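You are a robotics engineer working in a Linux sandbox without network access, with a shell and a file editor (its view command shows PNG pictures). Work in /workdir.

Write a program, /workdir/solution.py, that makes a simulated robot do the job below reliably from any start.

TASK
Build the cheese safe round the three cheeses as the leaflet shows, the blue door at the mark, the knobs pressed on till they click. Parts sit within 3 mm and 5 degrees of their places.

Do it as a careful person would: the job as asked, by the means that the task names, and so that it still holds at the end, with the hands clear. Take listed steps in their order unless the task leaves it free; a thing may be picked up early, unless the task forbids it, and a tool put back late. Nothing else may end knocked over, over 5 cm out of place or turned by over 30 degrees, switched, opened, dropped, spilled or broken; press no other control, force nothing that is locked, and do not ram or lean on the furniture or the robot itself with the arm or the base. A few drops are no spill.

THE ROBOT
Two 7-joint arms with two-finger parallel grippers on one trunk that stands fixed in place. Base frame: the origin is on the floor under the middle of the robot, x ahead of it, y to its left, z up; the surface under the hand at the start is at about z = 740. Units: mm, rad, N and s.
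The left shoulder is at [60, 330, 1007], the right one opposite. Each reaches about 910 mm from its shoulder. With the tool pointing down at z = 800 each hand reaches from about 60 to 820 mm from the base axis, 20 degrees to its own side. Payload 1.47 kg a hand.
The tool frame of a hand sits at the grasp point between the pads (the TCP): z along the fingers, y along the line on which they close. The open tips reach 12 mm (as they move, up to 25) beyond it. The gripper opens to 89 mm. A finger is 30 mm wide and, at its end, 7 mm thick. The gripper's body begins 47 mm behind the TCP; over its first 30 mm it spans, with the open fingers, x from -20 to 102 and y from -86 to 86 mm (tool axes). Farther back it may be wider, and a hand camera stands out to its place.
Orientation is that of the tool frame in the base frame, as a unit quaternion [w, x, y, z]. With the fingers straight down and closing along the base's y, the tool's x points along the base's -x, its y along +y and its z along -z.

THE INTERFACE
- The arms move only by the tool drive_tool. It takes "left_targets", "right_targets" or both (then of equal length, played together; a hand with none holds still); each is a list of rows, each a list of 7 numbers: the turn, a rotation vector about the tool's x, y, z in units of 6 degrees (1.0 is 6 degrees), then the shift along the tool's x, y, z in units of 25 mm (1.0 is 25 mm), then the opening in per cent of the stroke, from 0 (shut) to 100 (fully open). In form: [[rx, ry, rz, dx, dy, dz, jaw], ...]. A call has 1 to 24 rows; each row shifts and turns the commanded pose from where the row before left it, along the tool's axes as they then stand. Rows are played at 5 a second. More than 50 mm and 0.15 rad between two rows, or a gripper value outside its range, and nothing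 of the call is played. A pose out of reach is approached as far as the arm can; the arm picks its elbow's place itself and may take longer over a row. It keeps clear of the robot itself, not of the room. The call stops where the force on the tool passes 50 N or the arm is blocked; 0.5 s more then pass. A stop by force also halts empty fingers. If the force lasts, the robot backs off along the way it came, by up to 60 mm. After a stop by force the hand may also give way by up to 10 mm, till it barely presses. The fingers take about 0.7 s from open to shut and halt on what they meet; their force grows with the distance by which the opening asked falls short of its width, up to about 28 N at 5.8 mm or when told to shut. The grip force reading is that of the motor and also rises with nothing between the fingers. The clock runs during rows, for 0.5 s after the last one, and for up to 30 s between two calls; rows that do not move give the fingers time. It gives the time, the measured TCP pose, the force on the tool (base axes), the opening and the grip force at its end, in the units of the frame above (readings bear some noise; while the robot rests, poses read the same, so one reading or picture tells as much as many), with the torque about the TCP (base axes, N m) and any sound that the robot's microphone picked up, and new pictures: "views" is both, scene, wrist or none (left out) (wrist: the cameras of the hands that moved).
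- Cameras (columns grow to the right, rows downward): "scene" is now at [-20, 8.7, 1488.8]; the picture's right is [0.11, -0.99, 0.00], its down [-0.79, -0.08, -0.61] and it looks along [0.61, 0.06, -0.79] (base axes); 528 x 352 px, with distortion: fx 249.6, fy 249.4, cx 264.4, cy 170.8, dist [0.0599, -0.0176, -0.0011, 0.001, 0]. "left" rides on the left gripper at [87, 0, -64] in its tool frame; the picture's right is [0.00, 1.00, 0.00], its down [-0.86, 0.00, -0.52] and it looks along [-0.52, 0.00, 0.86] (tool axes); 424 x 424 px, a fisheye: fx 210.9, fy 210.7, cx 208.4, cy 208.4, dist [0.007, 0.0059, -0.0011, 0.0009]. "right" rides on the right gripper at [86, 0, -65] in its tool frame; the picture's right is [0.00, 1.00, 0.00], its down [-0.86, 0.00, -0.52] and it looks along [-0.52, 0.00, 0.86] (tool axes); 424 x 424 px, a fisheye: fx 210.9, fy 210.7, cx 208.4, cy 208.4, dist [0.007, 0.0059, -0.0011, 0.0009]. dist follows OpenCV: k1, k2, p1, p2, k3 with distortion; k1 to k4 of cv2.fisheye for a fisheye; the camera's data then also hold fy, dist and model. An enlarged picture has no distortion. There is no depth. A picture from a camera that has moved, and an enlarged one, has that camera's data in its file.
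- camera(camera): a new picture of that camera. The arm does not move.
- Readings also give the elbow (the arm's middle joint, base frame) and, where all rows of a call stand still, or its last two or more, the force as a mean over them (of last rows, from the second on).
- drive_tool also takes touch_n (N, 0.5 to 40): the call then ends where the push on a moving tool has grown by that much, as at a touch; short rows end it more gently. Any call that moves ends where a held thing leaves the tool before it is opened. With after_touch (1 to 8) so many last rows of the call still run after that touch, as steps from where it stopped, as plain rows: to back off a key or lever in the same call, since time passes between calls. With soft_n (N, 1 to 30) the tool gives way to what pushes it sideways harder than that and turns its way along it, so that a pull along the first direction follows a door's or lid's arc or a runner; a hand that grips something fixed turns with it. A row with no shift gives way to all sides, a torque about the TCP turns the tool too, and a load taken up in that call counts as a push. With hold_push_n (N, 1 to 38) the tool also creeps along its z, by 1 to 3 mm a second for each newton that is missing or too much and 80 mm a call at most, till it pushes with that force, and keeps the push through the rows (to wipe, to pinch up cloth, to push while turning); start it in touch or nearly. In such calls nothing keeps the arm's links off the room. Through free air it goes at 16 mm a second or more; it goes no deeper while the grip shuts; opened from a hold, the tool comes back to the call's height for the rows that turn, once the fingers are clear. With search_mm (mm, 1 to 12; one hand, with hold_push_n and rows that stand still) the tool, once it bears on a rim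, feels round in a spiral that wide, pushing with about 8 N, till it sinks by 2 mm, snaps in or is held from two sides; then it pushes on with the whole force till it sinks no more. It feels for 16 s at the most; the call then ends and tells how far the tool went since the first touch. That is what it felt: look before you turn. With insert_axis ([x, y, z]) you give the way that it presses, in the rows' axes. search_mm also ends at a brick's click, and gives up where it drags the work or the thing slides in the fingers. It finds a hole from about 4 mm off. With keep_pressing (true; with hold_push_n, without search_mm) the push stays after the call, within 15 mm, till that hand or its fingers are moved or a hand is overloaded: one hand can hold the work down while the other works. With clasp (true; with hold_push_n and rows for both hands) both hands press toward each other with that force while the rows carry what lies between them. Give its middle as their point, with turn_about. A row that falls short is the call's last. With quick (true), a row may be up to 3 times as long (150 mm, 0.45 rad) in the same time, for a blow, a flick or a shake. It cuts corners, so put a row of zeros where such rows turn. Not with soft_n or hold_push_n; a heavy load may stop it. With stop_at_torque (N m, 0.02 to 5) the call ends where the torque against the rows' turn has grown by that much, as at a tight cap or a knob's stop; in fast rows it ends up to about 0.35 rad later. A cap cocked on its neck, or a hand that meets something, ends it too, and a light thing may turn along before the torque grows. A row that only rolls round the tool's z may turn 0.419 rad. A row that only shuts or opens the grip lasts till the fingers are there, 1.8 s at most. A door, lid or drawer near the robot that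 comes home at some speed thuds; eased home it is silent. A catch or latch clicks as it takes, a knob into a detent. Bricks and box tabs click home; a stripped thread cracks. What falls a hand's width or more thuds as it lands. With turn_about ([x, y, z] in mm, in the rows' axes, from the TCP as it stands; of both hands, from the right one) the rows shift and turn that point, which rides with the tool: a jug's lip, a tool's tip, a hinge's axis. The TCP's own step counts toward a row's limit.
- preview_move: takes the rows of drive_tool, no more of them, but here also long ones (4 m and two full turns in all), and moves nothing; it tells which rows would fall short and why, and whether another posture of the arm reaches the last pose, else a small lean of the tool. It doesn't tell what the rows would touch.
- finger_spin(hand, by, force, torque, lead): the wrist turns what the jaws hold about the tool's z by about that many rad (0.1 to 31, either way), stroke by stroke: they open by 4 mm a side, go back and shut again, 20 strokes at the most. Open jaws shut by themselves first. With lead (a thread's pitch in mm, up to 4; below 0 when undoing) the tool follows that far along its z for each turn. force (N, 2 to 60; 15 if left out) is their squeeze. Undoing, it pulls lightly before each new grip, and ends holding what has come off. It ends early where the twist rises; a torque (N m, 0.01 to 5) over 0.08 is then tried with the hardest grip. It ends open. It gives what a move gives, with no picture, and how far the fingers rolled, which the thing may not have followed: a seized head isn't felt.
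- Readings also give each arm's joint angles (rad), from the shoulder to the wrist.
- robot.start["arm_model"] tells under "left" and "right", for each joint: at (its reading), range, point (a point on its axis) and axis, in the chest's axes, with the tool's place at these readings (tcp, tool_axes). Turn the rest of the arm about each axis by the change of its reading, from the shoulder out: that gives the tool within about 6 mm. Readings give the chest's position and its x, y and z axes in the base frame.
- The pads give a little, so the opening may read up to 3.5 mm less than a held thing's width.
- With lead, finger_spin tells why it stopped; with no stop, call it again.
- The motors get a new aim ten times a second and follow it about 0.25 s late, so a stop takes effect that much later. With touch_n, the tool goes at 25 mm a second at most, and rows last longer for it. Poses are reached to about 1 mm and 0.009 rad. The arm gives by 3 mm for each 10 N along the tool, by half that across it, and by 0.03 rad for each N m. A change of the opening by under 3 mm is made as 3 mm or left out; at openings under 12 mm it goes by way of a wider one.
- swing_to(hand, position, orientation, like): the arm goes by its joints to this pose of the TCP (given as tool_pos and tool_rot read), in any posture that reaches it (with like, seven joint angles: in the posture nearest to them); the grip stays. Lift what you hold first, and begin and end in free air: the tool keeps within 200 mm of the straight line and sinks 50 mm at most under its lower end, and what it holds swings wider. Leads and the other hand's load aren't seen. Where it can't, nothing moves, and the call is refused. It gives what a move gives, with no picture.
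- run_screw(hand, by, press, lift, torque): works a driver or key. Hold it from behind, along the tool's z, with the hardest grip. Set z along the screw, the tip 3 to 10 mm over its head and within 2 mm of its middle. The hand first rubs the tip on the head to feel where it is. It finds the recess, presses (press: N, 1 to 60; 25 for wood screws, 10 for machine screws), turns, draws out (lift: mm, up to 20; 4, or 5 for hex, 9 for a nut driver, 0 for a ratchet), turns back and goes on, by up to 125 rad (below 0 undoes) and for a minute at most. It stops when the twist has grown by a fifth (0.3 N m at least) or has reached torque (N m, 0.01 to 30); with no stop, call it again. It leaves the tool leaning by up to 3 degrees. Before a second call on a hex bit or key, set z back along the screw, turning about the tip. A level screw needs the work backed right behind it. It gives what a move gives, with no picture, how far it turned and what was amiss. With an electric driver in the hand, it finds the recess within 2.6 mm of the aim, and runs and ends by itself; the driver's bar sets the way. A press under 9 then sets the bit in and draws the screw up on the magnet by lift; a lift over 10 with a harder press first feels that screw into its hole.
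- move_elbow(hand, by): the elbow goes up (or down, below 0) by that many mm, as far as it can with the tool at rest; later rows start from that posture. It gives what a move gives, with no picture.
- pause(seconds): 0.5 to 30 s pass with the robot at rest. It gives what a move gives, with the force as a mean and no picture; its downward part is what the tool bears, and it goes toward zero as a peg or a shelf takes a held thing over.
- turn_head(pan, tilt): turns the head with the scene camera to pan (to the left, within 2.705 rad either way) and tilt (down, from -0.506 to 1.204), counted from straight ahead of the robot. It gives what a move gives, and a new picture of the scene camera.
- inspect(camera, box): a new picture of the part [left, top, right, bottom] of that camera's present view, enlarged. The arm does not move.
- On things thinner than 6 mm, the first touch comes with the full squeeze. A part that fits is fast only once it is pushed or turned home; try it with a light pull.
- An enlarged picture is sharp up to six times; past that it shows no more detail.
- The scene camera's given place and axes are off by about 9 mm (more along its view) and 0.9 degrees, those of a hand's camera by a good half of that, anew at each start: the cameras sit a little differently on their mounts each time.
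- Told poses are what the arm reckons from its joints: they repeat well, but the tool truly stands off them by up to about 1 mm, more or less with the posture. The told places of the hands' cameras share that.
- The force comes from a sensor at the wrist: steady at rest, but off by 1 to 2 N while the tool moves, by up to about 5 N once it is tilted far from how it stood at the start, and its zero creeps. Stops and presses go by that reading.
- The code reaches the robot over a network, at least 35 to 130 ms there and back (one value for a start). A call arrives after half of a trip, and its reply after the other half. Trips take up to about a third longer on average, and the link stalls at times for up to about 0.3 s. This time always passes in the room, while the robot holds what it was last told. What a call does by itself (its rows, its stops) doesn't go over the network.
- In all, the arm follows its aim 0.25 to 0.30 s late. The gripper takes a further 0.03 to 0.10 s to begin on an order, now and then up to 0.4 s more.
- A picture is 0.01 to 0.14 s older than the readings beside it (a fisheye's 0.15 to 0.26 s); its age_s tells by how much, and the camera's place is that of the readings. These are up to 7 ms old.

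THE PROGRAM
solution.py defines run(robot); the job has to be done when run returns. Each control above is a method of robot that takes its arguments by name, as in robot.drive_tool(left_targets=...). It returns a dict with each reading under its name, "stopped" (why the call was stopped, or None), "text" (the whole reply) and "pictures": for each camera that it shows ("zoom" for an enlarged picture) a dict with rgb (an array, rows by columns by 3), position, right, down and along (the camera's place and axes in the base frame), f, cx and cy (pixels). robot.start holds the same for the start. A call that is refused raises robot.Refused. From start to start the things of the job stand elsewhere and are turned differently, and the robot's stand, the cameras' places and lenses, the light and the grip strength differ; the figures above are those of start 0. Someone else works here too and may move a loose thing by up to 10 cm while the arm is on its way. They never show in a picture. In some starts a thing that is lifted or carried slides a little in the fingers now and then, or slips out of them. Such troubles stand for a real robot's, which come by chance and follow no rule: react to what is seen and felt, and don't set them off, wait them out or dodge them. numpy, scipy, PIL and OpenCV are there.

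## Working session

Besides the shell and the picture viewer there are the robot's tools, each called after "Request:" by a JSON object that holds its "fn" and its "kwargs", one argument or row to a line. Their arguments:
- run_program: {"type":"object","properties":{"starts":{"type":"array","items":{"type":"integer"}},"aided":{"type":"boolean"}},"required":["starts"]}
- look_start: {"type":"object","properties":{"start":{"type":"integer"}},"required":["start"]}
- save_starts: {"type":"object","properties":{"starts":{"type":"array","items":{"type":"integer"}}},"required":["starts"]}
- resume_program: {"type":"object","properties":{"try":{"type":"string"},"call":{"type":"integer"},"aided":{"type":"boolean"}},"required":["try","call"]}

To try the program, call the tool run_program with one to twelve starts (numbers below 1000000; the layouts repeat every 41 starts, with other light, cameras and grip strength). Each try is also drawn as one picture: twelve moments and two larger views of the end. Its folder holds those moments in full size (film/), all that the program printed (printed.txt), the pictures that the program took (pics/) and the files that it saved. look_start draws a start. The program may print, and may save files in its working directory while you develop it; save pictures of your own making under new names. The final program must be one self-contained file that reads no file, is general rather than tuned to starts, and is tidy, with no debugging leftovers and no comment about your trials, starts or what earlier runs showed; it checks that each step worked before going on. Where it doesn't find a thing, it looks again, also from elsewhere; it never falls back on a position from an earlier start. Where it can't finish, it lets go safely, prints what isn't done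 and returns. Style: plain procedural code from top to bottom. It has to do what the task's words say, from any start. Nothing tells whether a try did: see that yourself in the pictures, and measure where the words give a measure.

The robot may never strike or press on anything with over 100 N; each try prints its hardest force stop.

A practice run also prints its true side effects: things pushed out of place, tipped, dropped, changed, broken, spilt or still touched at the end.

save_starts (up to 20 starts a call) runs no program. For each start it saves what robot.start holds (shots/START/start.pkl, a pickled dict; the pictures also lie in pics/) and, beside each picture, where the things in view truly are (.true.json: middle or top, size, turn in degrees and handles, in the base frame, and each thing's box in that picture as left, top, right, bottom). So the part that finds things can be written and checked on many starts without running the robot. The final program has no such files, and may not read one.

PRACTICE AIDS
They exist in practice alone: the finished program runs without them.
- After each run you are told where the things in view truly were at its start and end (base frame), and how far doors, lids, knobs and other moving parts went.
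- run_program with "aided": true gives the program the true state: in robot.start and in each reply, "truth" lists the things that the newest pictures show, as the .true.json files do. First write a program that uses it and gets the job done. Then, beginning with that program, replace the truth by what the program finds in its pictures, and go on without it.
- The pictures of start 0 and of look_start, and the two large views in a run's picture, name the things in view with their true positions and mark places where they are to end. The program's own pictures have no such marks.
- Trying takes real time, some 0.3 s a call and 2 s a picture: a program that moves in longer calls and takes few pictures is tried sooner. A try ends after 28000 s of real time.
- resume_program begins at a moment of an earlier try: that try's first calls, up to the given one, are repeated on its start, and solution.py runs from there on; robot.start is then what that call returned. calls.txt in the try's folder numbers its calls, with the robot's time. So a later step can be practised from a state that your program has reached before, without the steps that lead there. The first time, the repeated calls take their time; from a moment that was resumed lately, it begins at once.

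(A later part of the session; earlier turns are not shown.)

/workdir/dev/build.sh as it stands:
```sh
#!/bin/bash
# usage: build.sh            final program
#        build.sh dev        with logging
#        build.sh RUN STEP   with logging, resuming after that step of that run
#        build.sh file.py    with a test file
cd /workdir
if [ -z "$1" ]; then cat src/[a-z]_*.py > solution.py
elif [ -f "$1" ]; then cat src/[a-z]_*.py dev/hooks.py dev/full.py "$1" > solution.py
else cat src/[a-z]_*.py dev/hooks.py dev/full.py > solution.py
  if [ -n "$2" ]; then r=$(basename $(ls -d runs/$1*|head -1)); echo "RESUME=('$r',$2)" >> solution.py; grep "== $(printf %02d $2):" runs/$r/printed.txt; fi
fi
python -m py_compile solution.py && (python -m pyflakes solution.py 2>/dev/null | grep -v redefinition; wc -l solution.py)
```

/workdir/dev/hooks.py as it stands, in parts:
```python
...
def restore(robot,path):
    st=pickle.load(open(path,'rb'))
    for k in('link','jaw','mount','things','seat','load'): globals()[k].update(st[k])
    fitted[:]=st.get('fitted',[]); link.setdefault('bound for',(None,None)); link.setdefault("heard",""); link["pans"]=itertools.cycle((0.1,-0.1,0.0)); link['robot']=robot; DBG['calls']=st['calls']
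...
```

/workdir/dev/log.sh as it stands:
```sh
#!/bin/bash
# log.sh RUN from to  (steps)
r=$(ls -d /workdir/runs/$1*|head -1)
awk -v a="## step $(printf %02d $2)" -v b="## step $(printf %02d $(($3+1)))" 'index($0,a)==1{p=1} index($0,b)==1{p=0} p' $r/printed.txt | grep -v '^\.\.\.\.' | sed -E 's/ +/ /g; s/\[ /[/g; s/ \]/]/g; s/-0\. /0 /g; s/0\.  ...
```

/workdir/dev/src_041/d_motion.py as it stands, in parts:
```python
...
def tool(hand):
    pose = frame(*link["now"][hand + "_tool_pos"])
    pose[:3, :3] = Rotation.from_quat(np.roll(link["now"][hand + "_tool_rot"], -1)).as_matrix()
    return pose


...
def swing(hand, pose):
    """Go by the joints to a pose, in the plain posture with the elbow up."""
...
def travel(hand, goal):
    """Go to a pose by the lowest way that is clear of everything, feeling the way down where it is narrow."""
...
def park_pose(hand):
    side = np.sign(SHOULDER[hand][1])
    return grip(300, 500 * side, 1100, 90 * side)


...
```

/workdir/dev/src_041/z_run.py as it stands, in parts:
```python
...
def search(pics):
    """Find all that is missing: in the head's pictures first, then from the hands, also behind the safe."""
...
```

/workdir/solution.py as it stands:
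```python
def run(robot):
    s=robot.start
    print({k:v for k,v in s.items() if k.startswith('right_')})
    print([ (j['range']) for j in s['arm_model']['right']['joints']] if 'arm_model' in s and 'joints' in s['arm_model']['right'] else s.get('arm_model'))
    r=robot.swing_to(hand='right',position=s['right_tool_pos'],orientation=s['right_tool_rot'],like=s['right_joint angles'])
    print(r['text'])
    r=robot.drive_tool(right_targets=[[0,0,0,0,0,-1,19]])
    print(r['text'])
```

Request:
{"fn": "resume_program", "kwargs": {
  "try": "041_start52",
  "call": 115
}}

```text
start 52: the program ran to its end; ended at 235 s after 2 calls; force stops 0; side effects: cs knob is still touched; picture: runs/042_start52/film.png
truly, at the start (base frame, mm): cheese safe base middle [671.0, -34.0, 757.0], turned -171.0 degrees; small round cheese middle [480.0, -140.0, 758.0], turned 72.0 degrees; small round cheese middle [407.0, -295.0, 758.0], turned -98.0 degrees; small round cheese middle [473.0, -381.0, 758.0], turned -66.0 degrees; grooved post middle [493.0, 345.0, 831.0], turned -102.0 degrees; grooved post middle [481.0, 286.0, 831.0], turned -102.0 degrees; grooved post middle [469.0, 227.0, 831.0], turned 78.0 degrees; grooved post middle [456.0, 169.0, 831.0], turned -12.0 degrees; gauze panel middle [614.0, 188.0, 810.0], turned -89.0 degrees; gauze panel middle [656.0, 189.0, 810.0], turned -89.0 degrees; gauze panel middle [698.0, 190.0, 810.0], turned -89.0 degrees; sliding door panel middle [742.0, 191.0, 829.0], turned -89.0 degrees; cheese safe roof middle [649.0, -318.0, 757.0], turned 102.0 degrees; post knob middle [404.0, 42.0, 750.0], turned 80.0 degrees; post knob middle [476.0, 34.0, 750.0], turned 132.0 degrees; post knob middle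 [394.0, -79.0, 750.0], turned -75.0 degrees
truly, at the end (base frame, mm): cheese safe base middle [671.0, -34.0, 757.0], turned -171.0 degrees; small round cheese middle [456.0, -228.0, 758.0], turned 53.0 degrees; small round cheese middle [407.0, -295.0, 758.0], turned -98.0 degrees; small round cheese middle [473.0, -381.0, 758.0], turned -66.0 degrees; grooved post middle [493.0, 345.0, 831.0], turned -102.0 degrees; grooved post middle [481.0, 286.0, 831.0], turned -102.0 degrees; grooved post middle [469.0, 227.0, 831.0], turned 78.0 degrees; grooved post middle [456.0, 169.0, 831.0], turned -12.0 degrees; gauze panel middle [614.0, 188.0, 810.0], turned -89.0 degrees; gauze panel middle [656.0, 189.0, 810.0], turned -89.0 degrees; gauze panel middle [698.0, 190.0, 810.0], turned -89.0 degrees; sliding door panel middle [742.0, 191.0, 829.0], turned -89.0 degrees; cheese safe roof middle [649.0, -318.0, 757.0], turned 102.0 degrees; post knob middle [404.0, 42.0, 750.0], turned 80.0 degrees; post knob middle [600.0, -494.0, 867.0], turned 86.0 degrees; post knob middle [454.0, -468.0, 750.0], turned -104.0 degrees
lse, False, False, False], 'tcp': [434.6, 158.9, 14.0], 'tool_axes': [[-1.0, 0.0006, 0.0], [0.0006, 1.0, -0.0007], [0.0, -0.0007, -1.0]]}, 'right': {'at': [1.33413, -0.25761, -1.05784, 2.07939, -0.24016, 1.19852, -2.76303], 'range': [[-3.05433, 3.05433], [-2.02458, 2.05949], [-3.05433, 3.05433], [-0.05236, 3.15905], [-3.05433, 3.05433], [-1.65806, 3.10669], [-3.05433, 3.05433]], 'point': [[60.0, -330.0, 0.0], [60.0, -330.0, 0.0], [42.5, -402.6, 283.3], [92.8, -389.1, 289.9], [421.6, -277.9, 236.2], [421.6, -277.9, 236.2], [492.3, -249.7, 139.4]], 'axis': [[0.0, 0.0, 1.0], [-0.9721, 0.2344, 0.0], [-0.0597, -0.2477, 0.967], [-0.2796, 0.9341, 0.222],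 [0.866, 0.3452, -0.3617], [-0.3702, 0.929, 0.0002], [0.0019, 0.001, -1.0]], 'slides': [False, False, False, False, False, False, False], 'tcp': [492.6, -249.5, -10.4], 'tool_axes': [[-1.0, -0.0006, -0.0019], [-0.0006, 1.0, 0.001], [0.0019, 0.001, -1.0]]}}
time_s: 234.2
left_tool_pos: [299.9, 500.0, 1099.7]
left_tool_rot: [0.003, 0.708, 0.706, 0.0]
left_contact_force: [-0.4, -0.1, 0.4]
left_torque: [0.01, -0.04, 0.0]
left_gripper_width: 88.8
left_gripper_force: 0.0
left_joint angles: [-0.609, -0.614, -0.007, 2.208, 0.0, 1.548, 0.953]
left_elbow: [-44.1, 258.1, 1277.0]
right_tool_pos: [604.0, -495.1, 857.8]
right_tool_rot: [0.001, 0.992, -0.129, 0.004]
right_contact_force: [-0.1, 0.0, 0.2]
right_torque: [-0.01, -0.01, 0.0]
right_gripper_width: 18.8
right_gripper_force: 18.4
right_joint angles: [-0.422, 1.269, 0.794, 0.461, 2.391, -1.531, -2.985]
right_elbow: [340.1, -414.9, 1059.0]
chest position: [0.1, 0.0, 1007.0]
chest axes: [[1.0, 0.0, 0.0], [0.0, 1.0, 0.0], [0.0, 0.0, 1.0]]
head pan, tilt: [0.098, 0.852]
time_s: 235.3
left_tool_pos: [299.9, 500.0, 1099.7]
left_tool_rot: [0.003, 0.708, 0.706, 0.0]
left_contact_force: [-0.5, 0.0, 0.3]
left_torque: [-0.01, -0.05, 0.0]
left_gripper_width: 88.8
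left_gripper_force: 0.0
left_joint angles: [-0.609, -0.614, -0.007, 2.208, 0.0, 1.548, 0.953]
left_elbow: [-44.1, 258.1, 1277.0]
right_tool_pos: [602.0, -494.8, 883.3]
right_tool_rot: [0.0, 0.992, -0.128, 0.01]
right_contact_force: [0.0, -0.1, 0.5]
right_torque: [0.02, -0.01, 0.0]
right_gripper_width: 18.8
right_gripper_force: 18.7
right_joint angles: [-0.412, 1.262, 0.871, 0.4, 2.323, -1.595, -2.993]
right_elbow: [341.0, -409.0, 1064.0]
right joints allow a turn about the tool's z of: [0.0, 0.0]
chest position: [0.1, 0.0, 1007.0]
chest axes: [[1.0, 0.0, 0.0], [0.0, 1.0, 0.0], [0.0, 0.0, 1.0]]
head pan, tilt: [0.098, 0.852]
```

```bash
cd /workdir; cat > dev/x.py <<'EOF'
def run(robot):
    restore(robot,'/workdir/runs/041_start52/state_01.pkl'); link['now']=dict(robot.start); jaw['right']=17.0
    for n in KNOBS+CHEESES: things.pop(n)
    q=lambda: print('q',link['now']['right_joint angles'],tool('right')[:3,3],link['now']['time_s'],link['now']['right_elbow'])
    q()
    try: travel('right',park_pose('right'))
    except Trouble as e: print(e)
    q()
    try: swing('right',park_pose('right'))
    except Trouble as e: print(e)
    q(); print(link['now']['text'][:300])
EOF
dev/build.sh dev/x.py
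```

```text
1996 solution.py
```

Request:
{"fn": "resume_program", "kwargs": {
  "try": "041_start52",
  "call": 115
}}

```text
start 52: the program ran to its end; ended at 235 s after 2 calls; force stops 0; side effects: cs knob is still touched; picture: runs/043_start52/film.png
truly, at the start (base frame, mm): cheese safe base middle [671.0, -34.0, 757.0], turned -171.0 degrees; small round cheese middle [480.0, -140.0, 758.0], turned 72.0 degrees; small round cheese middle [407.0, -295.0, 758.0], turned -98.0 degrees; small round cheese middle [473.0, -381.0, 758.0], turned -66.0 degrees; grooved post middle [493.0, 345.0, 831.0], turned -102.0 degrees; grooved post middle [481.0, 286.0, 831.0], turned -102.0 degrees; grooved post middle [469.0, 227.0, 831.0], turned 78.0 degrees; grooved post middle [456.0, 169.0, 831.0], turned -12.0 degrees; gauze panel middle [614.0, 188.0, 810.0], turned -89.0 degrees; gauze panel middle [656.0, 189.0, 810.0], turned -89.0 degrees; gauze panel middle [698.0, 190.0, 810.0], turned -89.0 degrees; sliding door panel middle [742.0, 191.0, 829.0], turned -89.0 degrees; cheese safe roof middle [649.0, -318.0, 757.0], turned 102.0 degrees; post knob middle [404.0, 42.0, 750.0], turned 80.0 degrees; post knob middle [476.0, 34.0, 750.0], turned 132.0 degrees; post knob middle [394.0, -79.0, 750.0], turned -75.0 degrees
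truly, at the end (base frame, mm): cheese safe base middle [671.0, -34.0, 757.0], turned -171.0 degrees; small round cheese middle [456.0, -228.0, 758.0], turned 53.0 degrees; small round cheese middle [407.0, -295.0, 758.0], turned -98.0 degrees; small round cheese middle [473.0, -381.0, 758.0], turned -66.0 degrees; grooved post middle [493.0, 345.0, 831.0], turned -102.0 degrees; grooved post middle [481.0, 286.0, 831.0], turned -102.0 degrees; grooved post middle [469.0, 227.0, 831.0], turned 78.0 degrees; grooved post middle [456.0, 169.0, 831.0], turned -12.0 degrees; gauze panel middle [614.0, 188.0, 810.0], turned -89.0 degrees; gauze panel middle [656.0, 189.0, 810.0], turned -89.0 degrees; gauze panel middle [698.0, 190.0, 810.0], turned -89.0 degrees; sliding door panel middle [742.0, 191.0, 829.0], turned -89.0 degrees; cheese safe roof middle [649.0, -318.0, 757.0], turned 102.0 degrees; post knob middle [404.0, 42.0, 750.0], turned 80.0 degrees; post knob middle [601.0, -494.0, 855.0], turned 85.0 degrees; post knob middle [454.0, -468.0, 750.0], turned -104.0 degrees
q [-0.422, 1.269, 0.794, 0.461, 2.391, -1.531, -2.983] [ 604.  -495.2  858. ] 233.3 [340.1, -414.9, 1059.0]
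  [22] drive_tool t=234.6 stopped=None ['right hand out of reach, approached as far as the arm can: row 1 (row 1: joint 6 at its end (1 is at the shoulder); short by 21.0 mm and 0.0 rad)']
!! [22] t=234.6 TROUBLE ('the right hand was stopped on its way',) in travel < run < <module> < _run_code < _run_module_as_main
the right hand was stopped on its way
q [-0.511, 1.319, 1.297, 0.55, 1.934, -1.632, -2.864] [ 603.2 -494.4  871.8] 234.6 [335.1, -427.1, 1065.9]
!! [23] t=234.6 TROUBLE ('the robot refused: it found no way there; nothing moved',) in call < call < swing < run < <module> < _run_code
the robot refused: it found no way there; nothing moved
q [-0.511, 1.319, 1.297, 0.55, 1.934, -1.632, -2.864] [ 603.2 -494.4  871.8] 234.6 [335.1, -427.1, 1065.9]
time_s: 234.6
left_tool_pos: [299.9, 500.0, 1099.7]
left_tool_rot: [0.003, 0.708, 0.706, 0.0]
left_contact_force: [-0.4, 0.2, 0.3]
left_torque: [-0.03, -0.03, 0.0]
left_gripper_width: 88.8
left_gripper_force: 0.0
left_joint angles: [-0.609, -0.614, -0.007, 2.208, 0.0, 1.548, 0.953]
left_elbow: [-44.
```

```bash
cd /workdir; W=200 dev/log.sh 041_start46 6 9 | grep -v "fit#" | head -40; echo; W=200 dev/log.sh 041_start51 11 14 | grep -v "fit#" | head -70
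```

```text
## step 06 install post
 [189] grasp cost 2.3 right post 4 at [424.17 146.16 764.] tilt 0
 [194] grasp cost 2.0 right post 3 at [419.59 205.95 764.] tilt 0
 [199] grasp cost 0.5 right post 3 at [419.51 205.73 764.] tilt 0
 [207] set_jaw t=341.9 ['right', 0.0] -> pos [419.8 205.1 879.3] F [0.4 0 -0.2] w 24.0 g 25.8 
 [209] drive_tool t=347.4 stopped=stopped in row 16 (right hand): the held thing left the tool; the commanded pose is now the measured one ['heard: thud']
!! [209] t=347.4 TROUBLE ('the post slipped out of the fingers',) in check_load < drive < travel < hover < bring < put_post
@@ found [('post 3', [562.0, -109.0, 770.0])]
 [219] grasp cost 2.5 right post 3 at [562.23 -108.97 770.] tilt 0
!! [222] t=367.6 TROUBLE ('the post is not where it was',) in locate < pick_up < install < persist < persist < build
@@ found []
 [231] grasp cost 3.7 right post 4 at [423.87 145.93 764.] tilt 0
 [239] set_jaw t=391.8 ['right', 0.0] -> pos [424.8 145.6 880.4] F [0.5 0 1.9] w 24.0 g 25.9 
 [243] hand#228 post 4 slid [-1.23 0.9 1.13 0.1 0.66 0.29] merit 0.94 truth-belief [1.23 0.22 1.62]
 [248] settle t=407.1 ['right'] -> pos [563. -108.6 908.1] F [0.3 0.4 -0.5] w 24.0 g 25.9 miss [0.2 -0.28 -0.58] rot [-0.25 -0.05 -0.07]
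 [249] lower t=409.1 ['right', 8.0] -> -1.31 pos [563.4 -108.3 886.2] F [0.2 0 5.4] w 24.0 g 26.3 
 [250] set_jaw t=410.5 ['right', 42.0] -> pos [563.5 -108.2 886.2] F [0.3 0.3 -0.3] w 42.0 g 0.0 
== 06: call 253 t=413.0 real 668 q [-1.92 -0.45 2.16]
## step 07 install post
 [253] grasp cost 3.7 left post 1 at [410.52 325.46 764.] tilt 0
 [268] adjust t=442.9 ['left', 0.0] -> True pos [474.2 -23. 984.9] F [-0.4 -0.3 -0.5] w 42.0 g 0.0 [-0.7 -2.36 3.18 -0.3 0.05 0.19] [481.69 -28.98] -179.53
 [276] set_jaw t=456.3 ['left', 0.0] -> pos [410 325.8 879.9] F [-0.5 -0.3 -0.3] w 24.0 g 26.1 
 [280] hand#289 post 1 slid [-0.04 -0.7 0.5 -0.27 0.02 0.08] merit 0.93 truth-belief [0.59 -0.18 0.5]
 [284] settle t=471.4 ['left'] -> pos [562.7 51.1 906.3] F [-0.2 -0.2 -0.9] w 24.0 g 26.3 miss [0.41 -0.6 0.09] rot [0.33 -0.32 -0.01]
 [285] lower t=473.2 ['left', 8.0] -> -0.09 pos [562.7 51. 886.3] F [-2. 0.4 4.3] w 24.0 g 25.7 
 [286] set_jaw t=474.6 ['left', 42.0] -> pos [562.7 51. 886.3] F [-0.3 -0.4 -0.4] w 42.0 g 0.0 
== 07: call 289 t=477.0 real 748 q [0.53 0.36 -0.03]
## step 08 install post
 [289] grasp cost 1.7 left post 2 at [415.25 265.44 764.] tilt 0
 [297] set_jaw t=488.9 ['left', 0.0] -> pos [415.1 265.8 879.8] F [-0.6 -0.3 -0.5] w 24.0 g 26.3 
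 [301] hand#298 post 2 slid [-0.33 -0.44 0.44 -0.11 0.08 0.31] merit 0.98 truth-belief [1.57 -0.16 0.53]
 [307] settle t=504.5 ['left'] -> pos [403. -110.4 906.3] F [-0.4 0 -1.2] w 24.0 g 25.9 miss [-0.25 0.19 -0.07] rot [0.14 0.09 -0.23]
 [308] lower t=506.5 ['left', 8.0] -> -0.53 pos [402.7 -110.2 885.7] F [-1.7 1.5 4.4] w 24.0 g 25.9 
 [309] set_jaw t=507.9 ['left', 42.0] -> pos [402.6 -110 885.7] F [-0.4 -0.3 -0.5] w 42.0 g 0.1 
== 08: call 312 t=510.3 real 801 q [0.64 0.32 0.3]
## step 09 install post
!! [312] t=510.3 TROUBLE ('a part is not to be found',) in pick_up < install < persist < persist < build < run
@@ found []
!! [321] t=517.9 TROUBLE ('a part is not to be found',) in pick_up < install < persist < persist < build < run
@@ found []

## step 11 install panel
 [310] grasp cost 4.3 left panel 2 at [556.98 365.4 746.] tilt 0
 [318] set_jaw t=491.1 ['left', 0.0] -> pos [558.1 365.5 861.2] F [0 -0.1 0.6] w 6.1 g 21.8 
 [322] head#244 panel 2 slid [2.4 -0.17 1.72 0.23 0.27 0.05] merit 0.96 truth-belief [-1.76 0.11 1.81]
 [325] edge#245 panel 2 slid [0.07 -0.3 0 0.35 0 -0.19] merit 0.69 truth-belief [-1.06 -1.48 2.11]
 mouth [0.52 -0.27 130 0 0 0.15] half 72.93
 [329] settle t=507.4 ['left'] -> pos [504.8 174.6 1025.8] F [0.1 -0.1 0.1] w 6.1 g 22.0 miss [0.41 -0.23 -0.08] rot [-0.28 0.27 -0.2]
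 [339] dip t=515.6 ['left', 10.0] -> True pos [504.5 174.3 1016.5] F [0.2 0.2 0.] w 6.1 g 22.4 
 [341] settle t=517.2 ['left'] -> pos [502.4 173.4 1015.2] F [-0.1 0.3 0.1] w 6.1 g 22.1 miss [0.08 -0.2 -0.01] rot [0.31 -0.21 0.24]
 [351] dip t=525.5 ['left', 10.0] -> True pos [502. 173.6 1004.6] F [0 0.1 0.1] w 6.1 g 22.2 
 [354] lower t=534.4 ['left', 12.0] -> 7.28 pos [513.8 173.1 894.2] F [2.9 0.7 -1.6] w 6.1 g 22.3 
!! [354] t=534.4 TROUBLE ('the panel does not go down its grooves',) in slide_home < put_panel < put_panel < install < persist < persist
 [357] head#251 panel 2 slid [1.81 -0.26 0.16 -0.4 -2.26 0.32] merit 0.93 truth-belief [-2.63 0.07 2.22]
 [360] edge#252 panel 2 slid [-0.09 0.34 0 -0.64 0 -0.15] merit 0.73 truth-belief [-2.57 -0.11 2.22]
 mouth [0.22 -0.38 130 0 0 0.01] half 73.01
 [366] settle t=550.5 ['left'] -> pos [499.7 174. 1025.6] F [0.1 0 -0.1] w 6.1 g 22.2 miss [0.3 0.08 0.34] rot [0.08 0.03 -0.26]
 [377] edge#258 panel 2 slid [-0.27 0.18 0 -0.02 0 -0.18] merit 0.68 truth-belief [-2.04 0.28 2.4]
 [377] dip t=559.0 ['left', 10.0] -> False pos [499.5 174.4 1024.2] F [0.6 0.3 -0.4] w 6.1 g 22.6 
 [378] settle t=559.9 ['left'] -> pos [501.4 175.1 1026.3] F [0.2 -0.2 -0.1] w 6.1 g 21.9 miss [-0.46 0.32 -0.26] rot [0.05 0.02 0.03]
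 [389] edge#259 panel 2 slid [-0.35 0.01 0 0.07 0 0.01] merit 0.68 truth-belief [-2.29 0.01 2.24]
 [389] dip t=568.5 ['left', 10.0] -> False pos [501.1 174.6 1024.4] F [0.1 0.1 -0.4] w 6.1 g 22.3 
 [391] settle t=570.3 ['left'] -> pos [501.2 173.6 1025.3] F [0.1 0.1 -0.3] w 6.1 g 22.0 miss [0.13 -0.04 0.73] rot [0.11 0.02 -0.09]
 [401] dip t=578.5 ['left', 10.0] -> True pos [501.9 173.6 1015.7] F [-0.3 0.1 -0.4] w 6.1 g 22.1 
 [403] settle t=580.2 ['left'] -> pos [497.6 173.8 1014.3] F [0.2 0.3 0.] w 6.1 g 22.2 miss [0.35 -0.08 0.53] rot [0.11 -0.48 0.03]
 [413] dip t=588.6 ['left', 10.0] -> True pos [497.6 173.8 1004.1] F [0.2 0 -0.1] w 6.1 g 21.9 
 [416] lower t=597.3 ['left', 12.0] -> -2.43 pos [510 175. 884.6] F [-0.8 -0.2 3.5] w 6.1 g 22.4 
 [417] set_jaw t=598.3 ['left', 22.0] -> pos [509.7 175.2 883.4] F [0.1 -0.1 0.1] w 22.0 g 0.1 
== 11: call 420 t=600.6 real 1017 q [0.2 0.03 0.14]
## step 12 install panel
 [420] grasp cost 12.1 left panel 3 at [598.39 375.09 746.] tilt 7
 [428] set_jaw t=612.1 ['left', 0.0] -> pos [609. 332.2 863.] F [0 -0.1 3.1] w 6.1 g 22.3 
 [432] head#267 panel 3 slid [1.34 0.04 0.51 0.67 -0.05 0.07] merit 0.97 truth-belief [-0.32 1.01 0.43]
 [435] edge#268 panel 3 slid [-0.07 0.8 0 -0.59 0 0.01] merit 0.85 truth-belief [0.34 0.29 0.93]
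 mouth [-0.02 -0.29 130 0 0 0.] half 72.85
 [442] settle t=629.8 ['left'] -> pos [429. 61.1 1030.2] F [0 -0.1 -0.2] w 6.1 g 22.5 miss [-0.4 -0.35 -0.38] rot [0 0.26 -0.13]
 [452] dip t=638.1 ['left', 10.0] -> True pos [429. 60.2 1019.7] F [0.1 0 0.] w 6.1 g 22.1 
 [454] settle t=639.7 ['left'] -> pos [429.2 64.5 1019.4] F [-0.1 0 0.] w 6.1 g 22.2 miss [0.3 0.14 -0.23] rot [-0.15 -0.24 -0.03]
 [464] dip t=648.0 ['left', 10.0] -> True pos [429.1 64.3 1009.1] F [0.2 -0.2 0.4] w 6.1 g 23.0 
 [467] lower t=656.6 ['left', 12.0] -> -0.85 pos [430.1 53.7 886.8] F [-1.4 1.6 7.1] w 6.1 g 22.0 
 [468] set_jaw t=658.1 ['left', 22.0] -> pos [429.9 53.8 886.7] F [0.3 0.3 0.2] w 22.0 g 0.1 
== 12: call 471 t=660.3 real 1111 q [0.33 0.06 0.37]
## step 13 install_roof
 [477] grasp cost 2.5 right roof at [480.69 -212.68 740.] tilt 0
 [483] set_jaw t=686.4 ['right', 0.0] -> pos [481.7 -212.4 776.8] F [-0.3 0 0.] w 14.1 g 23.3 
 [489] hand#285 roof slid [-0.92 0.47 -0.73 0.2 0.13 0.09] merit 0.91 truth-belief [-0.22 0.98 -0.74]
 [490] settle t=703.7 ['right'] -> pos [510 95.6 960.9] F [-0.2 -0.2 -2.7] w 14.1 g 22.9 miss [-0.57 -0.55 0.16] rot [0.18 -0.12 0.08]
 [491] lower t=706.0 ['right', 10.0] -> 0.34 pos [510.9 95.7 936.4] F [-1.2 -1.1 4.5] w 14.1 g 22.9 
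 [492] set_jaw t=707.6 ['right', 40.0] -> pos [511. 95.5 936.3] F [-0.2 0 -0.4] w 39.5 g 0.1 
== 13: call 496 t=711.3 real 1177 q [0.52 0.76 0.67]
## step 14 install knob
 [496] grasp cost 4.5 right knob 2 at [297. 0 740.] tilt 0
 [502] set_jaw t=721.8 ['right', 17.0] -> pos [295.3 1.5 766.5] F [-0.2 -0.1 -0.6] w 18.8 g 17.1 
@@ inject knob travel 45 150 at [569. -19. 970.] goal [592. 7. 910.] base [511. 94.]
 [507] drive_tool t=737.9 stopped=None ['heard: thud']
!! [507] t=737.9 TROUBLE ('the knob slipped out of the fingers',) in check_load < drive < travel < hover < bring < put_knob
@@ truth knob [([335, 84, 750], 0), ([672, -238, 750], 0), ([558, -30, 750], 0)]
@@ found [('knob 2', [558.0, -30.0, 740.0])]
!! [520] t=749.6 TROUBLE ('no hand can take a knob to its place',) in pick_up < install < persist < persist < build < run
@@ found [('knob 2', [558.0, -30.0, 740.0])]
!! [529] t=760.5 TROUBLE ('no hand can take a knob to its place',) in pick_up < install < persist < persist < build < run
@@ found [('knob 2', [558.0, -30.0, 740.0])]
!! [538] t=771.1 TROUBLE ('no hand can take a knob to its place',) in pick_up < install < persist < persist < build < run
@@ found [('knob 2', [558.0, -30.0, 740.0])]
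!! [547] t=779.8 TROUBLE ('no hand can take a knob to its place',) in pick_up < install < persist < persist < build < run
@@ found [('knob 2', [558.0, -30.0, 740.0])]
!! [556] t=788.3 TROUBLE ('no hand can take a knob to its place',) in pick_up < install < persist < persist < build < run
@@ found [('knob 2', [558.0, -30.0, 740.0])]
!! [565] t=798.8 TROUBLE ('no hand can take a knob to its place',) in pick_up < install < persist < persist < build < run
@@ found [('knob 2', [558.0, -30.0, 740.0])]
!! [574] t=807.0 TROUBLE ('no hand can take a knob to its place',) in pick_up < install < persist < persist < build < run
```

```bash
cd /workdir
cat > dev/t32.py <<'EOF'
import re,glob,collections
tot=collections.Counter(); 
for r in sorted(glob.glob('/workdir/runs/03[2-9]_*')+glob.glob('/workdir/runs/04[01]_*')):
    L=open(r+'/printed.txt').read().split('\n'); ev=[]; inj=False; n=collections.Counter()
    for l in L:
        if l.startswith('@@ inject'): inj=True
        m=re.search(r"TROUBLE \('the (\w+) slipped",l)
        if m:
            if not inj: ev.append(m[1].upper())
            inj=False
        m=re.search(r"(hand|head)#\d+ (\w+).*? slid \[([^\]]+)\] merit ([\d.]+)",l)
        if m:
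            v=[float(x) for x in m[3].split()]
            if v[2]>3.8 and float(m[4])>0.7: ev.append(f"{m[2]}{v[2]:.0f}")
        if re.search(r"set_jaw .*', (0|17)\.0\]",l): n['grips']+=1
    s=int(r.split('start')[1]); print(r[-12:],'lay',s%41,n['grips'],ev)
EOF
python dev/t32.py
```

```text
s/032_start0 lay 0 24 ['KNOB']
s/032_start7 lay 7 16 ['panel7']
s/032_start9 lay 9 27 []
/033_start12 lay 12 25 []
/033_start13 lay 13 26 []
/033_start14 lay 14 25 []
/033_start15 lay 15 23 ['KNOB', 'KNOB']
/033_start16 lay 16 24 ['ROOF', 'roof5']
/033_start17 lay 17 25 []
/033_start18 lay 18 21 ['post30', 'post16', 'KNOB']
/033_start19 lay 19 23 []
/034_start15 lay 15 9 ['KNOB']
/035_start15 lay 15 0 []
s/036_start0 lay 0 13 ['KNOB', 'KNOB']
/036_start15 lay 15 14 ['KNOB', 'KNOB']
/036_start16 lay 16 26 ['KNOB', 'KNOB', 'KNOB']
/036_start18 lay 18 12 ['KNOB', 'KNOB', 'KNOB', 'KNOB']
s/037_start0 lay 0 18 ['KNOB', 'KNOB', 'KNOB']
/037_start15 lay 15 18 ['KNOB', 'KNOB', 'KNOB', 'KNOB', 'KNOB']
/037_start16 lay 16 19 ['KNOB', 'KNOB', 'KNOB', 'KNOB']
/037_start18 lay 18 18 ['KNOB', 'KNOB']
s/038_start0 lay 0 8 ['roof11']
/038_start15 lay 15 12 ['door6', 'panel8', 'door23', 'panel10']
/038_start16 lay 16 10 ['DOOR']
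/038_start17 lay 17 17 ['panel8', 'panel6', 'panel21']
/038_start18 lay 18 22 ['panel23', 'DOOR', 'ROOF', 'ROOF', 'panel17']
s/038_start7 lay 7 14 ['panel20', 'panel17', 'ROOF']
/039_start42 lay 1 27 []
/039_start43 lay 2 7 []
/039_start44 lay 3 27 []
/039_start46 lay 5 8 []
/039_start51 lay 10 3 []
/039_start57 lay 16 27 []
/039_start59 lay 18 28 []
/039_start60 lay 19 12 ['post31']
/040_start41 lay 0 27 []
/040_start43 lay 2 6 []
/040_start45 lay 4 26 ['cheese8', 'panel7', 'knob4']
/040_start46 lay 5 17 ['panel17', 'panel5']
/040_start48 lay 7 16 []
/040_start50 lay 9 9 []
/040_start51 lay 10 14 []
/040_start56 lay 15 23 ['KNOB']
/040_start58 lay 17 25 []
/040_start60 lay 19 27 []
/041_start42 lay 1 24 []
/041_start43 lay 2 30 []
/041_start44 lay 3 24 []
/041_start46 lay 5 14 ['POST']
/041_start48 lay 7 30 []
/041_start50 lay 9 26 ['CHEESE', 'ROOF', 'KNOB']
/041_start51 lay 10 15 []
/041_start52 lay 11 7 ['KNOB']
/041_start53 lay 12 26 []
/041_start56 lay 15 30 ['KNOB', 'panel24', 'KNOB']
```

```bash
cd /workdir; W=220 dev/log.sh 041_start50 2 2 | grep -v "fit#" | sed -n 12,50p;  W=220 dev/log.sh 041_start50 20 20 | grep -v "fit#" | head -20; W=220 dev/log.sh 041_start50 13 13 | grep -v "fit#" | head -20
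```

```text
 [55] grasp cost 3.4 right knob 4 at [510 132. 740.] tilt 0
 [61] set_jaw t=132.4 ['right', 17.0] -> pos [511.2 131.4 767.1] F [0.4 0.3 0.1] w 18.9 g 17.8 
 [66] set_jaw t=146.5 ['right', 42.0] -> pos [601.4 -167. 766.7] F [0.5 0.2 0.1] w 42.4 g 0.0 
 [73] set_jaw t=157.6 ['right', 14.0] -> pos [702.2 -66. 798.4] F [0.1 0.3 0.3] w 13.2 g 0.1 
 [76] set_jaw t=161.4 ['right', 0.0] -> pos [702. -64.4 797.1] F [1. 2.7 0.6] w 7.6 g 25.7 
 [81] set_jaw t=166.9 ['right', 19.0] -> pos [670 -64.1 797.] F [0.5 0.2 -0.2] w 18.9 g 0.0 
 site [580 30.] from [696.04 -0.4] turn 46 strain [21.32] ['cheese 3']
 [85] grasp cost 1.1 right cheese 3 at [462. -102. 740.] tilt 0
 [91] set_jaw t=183.6 ['right', 0.0] -> pos [461.5 -100.5 769.] F [0.6 0.1 0.4] w 48.7 g 25.0 
!! [94] t=190.8 TROUBLE ('the cheese slipped out of the fingers',) in check_load < drive < rise < stand_on_table < set_down < place_base
 [130] adjust t=267.2 ['left', 0.0] -> True pos [653.5 21.3 984.5] F [-0.2 -0.2 0.2] w 88.8 g 0.1 [4.37 7.12 2.22 -0.15 0.09 -0.16] [696.51 -0.21] 43.37
!! [142] t=291.8 TROUBLE ('the cheese is not seen',) in search < look_again < look_again < persist < persist < build
 [160] drive_tool t=333.7 stopped=stopped in row 7 (right hand): the held thing left the tool; the commanded pose is now the measured one ['heard: thud']
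!! [160] t=333.7 TROUBLE ('the right hand was stopped on its way',) in travel < hover < search < look_again < look_again < persist
@@ found [('cheese 3', [564.0, -141.0, 740.0])]
 site [580 30.] from [696.51 -0.21] turn 47 strain [21.32] []
 [175] set_jaw t=365.3 ['right', 34.0] -> pos [682.8 -13.8 797.7] F [0.3 0.1 0.] w 33.6 g 0.0 
 [178] set_jaw t=369.1 ['right', 0.0] -> pos [682.3 -11.7 796.2] F [0.1 3. 0.1] w 27.3 g 26.0 
 [191] set_jaw t=384.3 ['right', 39.0] -> pos [578.5 12.5 796.5] F [0.3 0.1 0.] w 38.9 g 0.0 
== 02: call 195 t=388.3 real 708 q [0.14 0.7 0.73]
base 579.8,29.9,90.2 | roof 729.3,-335.3,-4.5 | post rack 549.6,292.1,-96.3 | post 1 559.5,381.5,-96.3 | post 2 552.9,321.9,-96.3 | post 3 546.3,262.3,-96.3 | post 4 539.7,202.6,-96.3 | panel rack 715.3,301.1,-107.9 | pa
## step 20 install knob
 [609] grasp cost 5.1 right knob 3 at [564. -492. 740.] tilt 0
 [615] set_jaw t=1012.3 ['right', 17.0] -> pos [561.2 -491.6 768.] F [0.1 0.4 -0.2] w 18.9 g 17.6 
 [617] drive_tool t=1017.8 stopped=stopped in row 18 (right hand): the held thing left the tool; the commanded pose is now the measured one []
!! [617] t=1017.8 TROUBLE ('the knob slipped out of the fingers',) in check_load < drive < travel < keep_low < bring < put_knob
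!! [652] t=1083.9 TROUBLE ('the knob is not seen',) in search < look_again < look_again < persist < persist < build
!! [689] t=1158.4 TROUBLE ('the knob is not seen',) in search < look_again < look_again < persist < persist < build
!! [726] t=1232.0 TROUBLE ('the knob is not seen',) in search < look_again < look_again < persist < persist < build
!! [763] t=1304.2 TROUBLE ('the knob is not seen',) in search < look_again < look_again < persist < persist < build
!! [800] t=1382.2 TROUBLE ('the knob is not seen',) in search < look_again < look_again < persist < persist < build
!! [837] t=1452.8 TROUBLE ('the knob is not seen',) in search < look_again < look_again < persist < persist < build
!! [874] t=1524.4 TROUBLE ('the knob is not seen',) in search < look_again < look_again < persist < persist < build
!! [911] t=1593.5 TROUBLE ('the knob is not seen',) in search < look_again < look_again < persist < persist < build
Stopped because the knob is not seen. Not done: knob 3, door.
base 579.8,29.8,90.5 | post rack 550.6,293.3,-96.6 | panel rack 716.4,301.6,-108.2 | door 776.2,282.0,-108.2 | leaflet 918.0,6.0,-86.0 | cheese 3 611.6,-6.3,-29.5 | cheese 1 610.9,66.5,0.5 | cheese 2 548.3,29.5,-14.5 | p
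== end 1601.8 real 2629 fitted 14 troubles [(94, 'the cheese slipped out of the fingers'), (142, 'the cheese is not seen'), (160, 'the right hand was stopped on its way'), (513, 'the roof slipped out of the fingers'), (6
## step 13 install_roof
 [505] grasp cost 1.9 right roof at [729.29 -335.27 740.] tilt 0
 [511] set_jaw t=842.6 ['right', 0.0] -> pos [728.2 -335.1 776.9] F [0.2 0.8 0.1] w 14.1 g 26.5 
 [513] drive_tool t=846.0 stopped=stopped in row 7 (right hand): the held thing left the tool; the commanded pose is now the measured one ['heard: thud']
!! [513] t=846.0 TROUBLE ('the roof slipped out of the fingers',) in check_load < drive < travel < hover < bring < put_roof
@@ found [('roof', [723.0, -337.0, 740.0])]
 [525] grasp cost 1.9 right roof at [723.33 -337.34 740.] tilt 0
 [531] set_jaw t=871.5 ['right', 0.0] -> pos [726.9 -339. 775.7] F [-0.3 0.6 -0.1] w 14.1 g 25.5 
 [536] hand#479 roof slid [-0.51 -0.04 0.26 0.11 -0.05 0.01] merit 0.99 truth-belief [-0.22 0.22 -0.59]
 [537] settle t=886.3 ['right'] -> pos [579.5 30.2 961.5] F [0 0.6 -2.] w 14.1 g 26.1 miss [0.08 -0.57 -0.89] rot [0.1 0.02 -0.14]
 [538] lower t=888.6 ['right', 10.0] -> 0.19 pos [580.1 30.8 935.8] F [-1. -0.6 4.9] w 14.1 g 25.6 
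 [539] set_jaw t=890.3 ['right', 40.0] -> pos [580.1 30.6 935.9] F [0.1 0.6 -0.3] w 39.7 g 0.0 
== 13: call 543 t=894.3 real 1477 q [0.37 0.77 0.68]
```

```bash
cd /workdir; W=210 dev/log.sh 041_start48 22 22 | grep -v "fit#" | head -60; echo;  W=210 dev/log.sh 040_start45 22 22 | grep -v "fit#" | head -30
```

```text
## step 22 install door
 [974] grasp cost 22.7 left door at [793.41 332.67 746.] tilt 16
 [984] set_jaw t=1312.0 ['left', 0.0] -> pos [782.7 334. 919.8] F [-0.4 0.4 -0.5] w 51.8 g 24.0 
 [989] hand#457 door slid [0.86 1.08 -0.39 0.1 -0.74 0.03] merit 0.96 truth-belief [0.67 0.33 -0.94]
 [994] settle t=1328.5 ['left'] -> pos [444.7 74. 1088.4] F [-0.1 0.6 -1.5] w 51.8 g 23.9 miss [-0.21 0.24 -0.26] rot [-0.03 0.29 0.23]
 [1000] hand#463 door slid [-0.34 0.01 0.17 -0.19 0.07 0.01] merit 0.96 truth-belief [0.63 1.09 -0.03]
 [1000] dip t=1332.9 ['left', 5.0] -> False pos [444.7 73.8 1086.7] F [0.1 0.4 -0.4] w 51.8 g 23.9 
 [1002] settle t=1338.2 ['left'] -> pos [445.3 75.4 1088.6] F [-0.1 0.8 -1.3] w 51.8 g 24.0 miss [-0.04 0 0.49] rot [0.15 -0.34 0.09]
 [1008] hand#464 door slid [0.19 -0.19 -0.01 0.16 0.08 0.05] merit 0.70 truth-belief [-0.15 0.77 -0.62]
 [1008] dip t=1342.5 ['left', 5.0] -> False pos [445.2 75.5 1087.2] F [0 0.6 -0.5] w 51.8 g 23.5 
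 [1016] settle t=1352.5 ['left'] -> pos [444.3 74.2 1089.] F [-0.1 0.6 -1.7] w 51.8 g 23.8 miss [-0.22 0.04 -0.25] rot [-0.11 -0.06 0.11]
 [1022] hand#465 door slid [-0.19 -0.02 -0.21 -0.15 0.04 -0.13] merit 0.72 truth-belief [0.54 0.32 -1.03]
 [1022] dip t=1357.0 ['left', 5.0] -> False pos [444.4 74.1 1087.5] F [-0.1 0.4 -1.4] w 51.8 g 23.9 
 [1023] settle t=1362.0 ['left'] -> pos [446.4 74.5 1088.3] F [-0.4 0.8 -1.1] w 51.8 g 23.9 miss [-0.03 -0.27 0.34] rot [0.16 -0.11 0.09]
 [1029] hand#466 door slid [0.22 0.47 -0.28 0.11 -0.14 -0.04] merit 0.71 truth-belief [0.1 0.85 -0.58]
 [1029] dip t=1366.3 ['left', 5.0] -> False pos [446.2 74.5 1086.7] F [-0.3 0.4 -0.3] w 51.8 g 23.5 
 [1034] settle t=1373.5 ['left'] -> pos [443.5 75.6 1089.] F [-0.2 0.6 -1.6] w 51.8 g 23.5 miss [0.68 0.35 -0.76] rot [-0.35 -0.07 -0.3]
 [1040] hand#467 door slid [-0.06 -0.05 0.37 -0.09 0.07 0.06] merit 0.72 truth-belief [0.1 1.06 -0.58]
 [1040] dip t=1377.8 ['left', 5.0] -> False pos [443.8 75.3 1087.1] F [-0.3 0.4 -0.5] w 51.8 g 23.6 
 [1041] settle t=1382.5 ['left'] -> pos [444.6 74.5 1088.8] F [-0.2 0.7 -1.4] w 51.8 g 23.9 miss [-0.69 0.01 0.27] rot [0.1 -0.45 0.14]
 [1046] hand#468 door slid [-0.22 0.01 0.1 0.14 0 0.05] merit 0.73 truth-belief [0.61 0.44 -0.38]
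 [1046] dip t=1386.0 ['left', 5.0] -> False pos [444.7 73.5 1088.] F [-0.2 0.8 -1.5] w 51.8 g 23.6 
!! [1046] t=1386.0 TROUBLE ('the first corner does not find its groove',) in thread < put_door < install < persist < persist < build
 [1049] hand#469 door slid [0.32 -0.26 -0.13 -0.09 -0.03 0.02] merit 0.97 truth-belief [0.24 1.17 -0.44]
 [1054] settle t=1399.0 ['left'] -> pos [438.8 73.9 1087.8] F [-0.3 0.4 -1.4] w 51.8 g 23.7 miss [-0.18 0.17 0.51] rot [-0.41 0.2 -0.11]
 [1060] hand#473 door slid [-0.13 0.38 0.06 0.11 0.04 0.01] merit 0.72 truth-belief [0.44 0.92 -1.02]
 [1060] dip t=1403.3 ['left', 5.0] -> False pos [438.6 74. 1086.6] F [-0.1 0.7 -0.3] w 51.8 g 23.6 
 [1066] settle t=1411.9 ['left'] -> pos [438.8 74.9 1088.2] F [-0.2 0.3 -1.3] w 51.8 g 24.1 miss [0.25 0.02 0.46] rot [0.11 -0.09 0.31]
 [1072] hand#474 door slid [-0.24 -0.13 -0.02 -0.07 0.05 0.03] merit 0.95 truth-belief [0.73 0.63 -0.43]
 [1072] dip t=1416.3 ['left', 5.0] -> False pos [438.7 74.7 1087.] F [0 0.7 -0.6] w 51.8 g 23.8 
 [1074] settle t=1421.4 ['left'] -> pos [436.3 75.8 1089.8] F [-0.1 0.4 -1.4] w 51.8 g 24.4 miss [0.14 0.11 -0.71] rot [0.27 -0.44 -0.13]
 [1080] hand#475 door slid [0.27 0.15 0.04 0.04 -0.08 -0.05] merit 0.98 truth-belief [0.52 0.86 -0.52]
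 [1080] dip t=1425.7 ['left', 5.0] -> False pos [436.6 75.4 1089.] F [0.1 0.4 -1.4] w 51.8 g 23.8 
 [1087] settle t=1435.3 ['left'] -> pos [440.8 74.7 1089.1] F [-0.5 0 -1.3] w 51.8 g 23.2 miss [0.41 -0.2 -0.57] rot [-0.4 0.06 -0.1]
 [1093] hand#476 door slid [-0.07 -0.12 0.12 -0.04 0.02 -0.05] merit 0.74 truth-belief [0.15 1.3 -0.11]
 [1093] dip t=1439.6 ['left', 5.0] -> False pos [440.9 74.2 1087.8] F [-0.1 0.5 -1.2] w 51.8 g 23.4 
 [1094] settle t=1443.8 ['left'] -> pos [436.2 74.1 1088.5] F [0.1 0.2 -1.5] w 51.8 g 23.8 miss [-0.19 -0.21 0.22] rot [0.09 0 -0.07]
 [1100] hand#477 door slid [0.15 -0.12 -0.18 -0.01 0.06 0.07] merit 0.98 truth-belief [-0.07 0.27 -0.35]
 [1100] dip t=1448.2 ['left', 5.0] -> False pos [436.2 73.9 1086.8] F [-0.1 0.6 -0.5] w 51.8 g 24.0 
 [1102] settle t=1453.3 ['left'] -> pos [437.4 73. 1088.5] F [-0.2 0.5 -1.] w 51.8 g 23.3 miss [-0.34 -0.15 -0.01] rot [0.15 0.02 -0.14]
 [1107] hand#478 door slid [-0.06 0.09 -0.07 0.09 -0.02 -0.] merit 0.98 truth-belief [-0.16 0.6 -0.2]
 [1107] dip t=1456.9 ['left', 5.0] -> False pos [437.4 72.7 1087.6] F [-0.1 0.4 -1.2] w 51.8 g 24.1 
!! [1107] t=1456.9 TROUBLE ('the first corner does not find its groove',) in thread < put_door < install < persist < persist < build
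 [1110] hand#479 door slid [0.12 0.05 0.03 0.08 0.09 0.] merit 0.94 truth-belief [0.39 0.96 -0.44]
 [1112] settle t=1471.2 ['left'] -> pos [780.7 321.9 949.7] F [-0.1 0.3 -1.5] w 51.8 g 24.4 miss [-0.17 -0.05 0.72] rot [-0.06 0.11 -0.39]
 [1122] dip t=1479.4 ['left', 10.0] -> True pos [780.5 321.4 940.1] F [0 0.5 -1.3] w 51.8 g 23.7 
 [1124] settle t=1481.0 ['left'] -> pos [780.8 321.4 939.1] F [-1.3 2.1 -0.4] w 51.8 g 23.8 miss [0.5 -0.06 0.61] rot [-0.06 0.08 0.13]
 [1134] dip t=1489.4 ['left', 10.0] -> True pos [780.9 320.4 930.5] F [-0.1 1. 0.3] w 51.8 g 24.4 
 [1135] drive_tool t=1491.0 stopped=stopped in row 4 (left hand): the force on the tool changed by as much as was asked; the commanded pose now lies on the row's line, as far along as th []
 [1135] lower t=1491.0 ['left', 8.0] -> 5.47 pos [782.5 320.7 924.1] F [0.9 1.9 0.6] w 51.8 g 23.7 
 [1136] set_jaw t=1492.0 ['left', 70.0] -> pos [781.7 319.8 923.8] F [-0.2 0.4 -1.] w 69.8 g 0.0 
@@ found []
 [1146] grasp cost 20.7 left door at [794.78 332.37 746.05] tilt 19
 [1154] set_jaw t=1516.9 ['left', 0.0] -> pos [781.5 330.9 919.6] F [-0.4 1.8 0.9] w 51.8 g 24.0 
 [1159] hand#507 door slid [0.35 0.62 -1.02 0.21 0.21 0.28] merit 0.96 truth-belief [0.69 0.34 -0.41]
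 [1165] settle t=1534.5 ['left'] -> pos [432.7 75.6 1087.8] F [-0.4 0.4 -1.5] w 51.8 g 24.1 miss [-0.03 0.03 0.24] rot [-0.26 -0.15 -0.37]
 [1170] hand#527 door slid [-0.11 0.41 0.04 0.03 0.08 -0.01] merit 0.99 truth-belief [-0.21 0.52 -0.56]
 [1170] dip t=1538.1 ['left', 5.0] -> False pos [432.7 75.6 1087.4] F [-0.4 0.2 -1.4] w 51.8 g 24.1 
 [1178] settle t=1548.4 ['left'] -> pos [433.6 75.3 1088.1] F [-0.2 0 -1.3] w 51.8 g 23.2 miss [0.18 0.51 -0.11] rot [-0.17 -0.09 0.24]
 [1184] hand#528 door slid [-0.04 -0.27 -0.07 -0.07 -0.06 -0.01] merit 0.99 truth-belief [-0.25 0.56 -0.9]

## step 22 install door
 [516] grasp cost 23.4 left door at [787.22 297.82 746.] tilt 16
 [526] set_jaw t=867.6 ['left', 0.0] -> pos [773.3 299.3 918.9] F [-0.8 0.3 -0.5] w 52.1 g 21.5 
 [531] hand#441 door slid [0.51 0.85 0.28 -0.04 0.04 0.21] merit 0.99 truth-belief [0.86 -0.69 -0.46]
 [535] settle t=881.6 ['left'] -> pos [573.2 85.9 1088.1] F [-0.3 0.6 -1.5] w 52.1 g 22.2 miss [-0.05 0.32 -0.24] rot [-0.02 -0.09 0.02]
 [536] dip t=882.9 ['left', 4.5] -> True pos [572.7 86.1 1084.1] F [-0.7 0.3 -0.9] w 52.1 g 21.9 
 [544] settle t=889.5 ['left'] -> pos [572.1 84.4 1082.5] F [-0.1 0.4 -1.3] w 52.1 g 22.4 miss [-0.42 0.08 -0.08] rot [-0.28 -0.05 0.36]
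 [545] dip t=890.7 ['left', 4.5] -> True pos [572.6 84.7 1077.9] F [-0.1 0.4 -1.] w 52.1 g 22.2 
 mouth [0.12 -0.66 130 0 0 0.1] half 72.84
 [547] settle t=892.4 ['left'] -> pos [573.6 85.9 1078.5] F [-0.3 0.3 -1.4] w 52.1 g 21.8 miss [-0.4 0.18 -0.73] rot [-0.11 -0.16 -0.17]
 [548] dip t=893.6 ['left', 4.5] -> True pos [573.6 86. 1073.5] F [-0.7 0.6 -0.7] w 52.1 g 21.8 
 [552] settle t=896.9 ['left'] -> pos [571.4 86. 1072.2] F [-0.4 0.5 -1.] w 52.1 g 21.7 miss [-0.02 0.21 -0.54] rot [-0.26 0.51 -0.23]
 [553] dip t=898.1 ['left', 4.5] -> True pos [571.2 85.9 1067.7] F [0.1 0.4 -0.9] w 52.1 g 22.2 
 [556] lower t=907.1 ['left', 12.0] -> -0.05 pos [579.6 86.6 943.4] F [-1.3 0.9 6.6] w 52.1 g 21.8 
 [557] set_jaw t=908.5 ['left', 70.0] -> pos [579.4 86.8 943.3] F [-0.3 0.3 -0.6] w 70.0 g 0.1 
 [561] set_jaw t=912.1 ['left', 0.0] -> pos [579. 86.4 974.4] F [-0.6 0.2 -1.1] w 0.0 g 12.3 
== 22: call 563 t=914.8 real 1386 q [-0.3 0.33 0.75]
base 578.9,0.5,179.7 | post rack 528.0,238.0,-92.3 | panel rack 723.5,301.8,-93.9 | leaflet 894.0,-27.0,-80.0 | cheese 1 578.7,-31.0,14.7 | cheese 2 615.4,31.9,74.7 | cheese 3 542.6,32.2,-30.3 | post 4 658.8,-8
== end 923.0 real 1393 fitted 16 troubles [(318, 'the panel does not go down its grooves')]
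```

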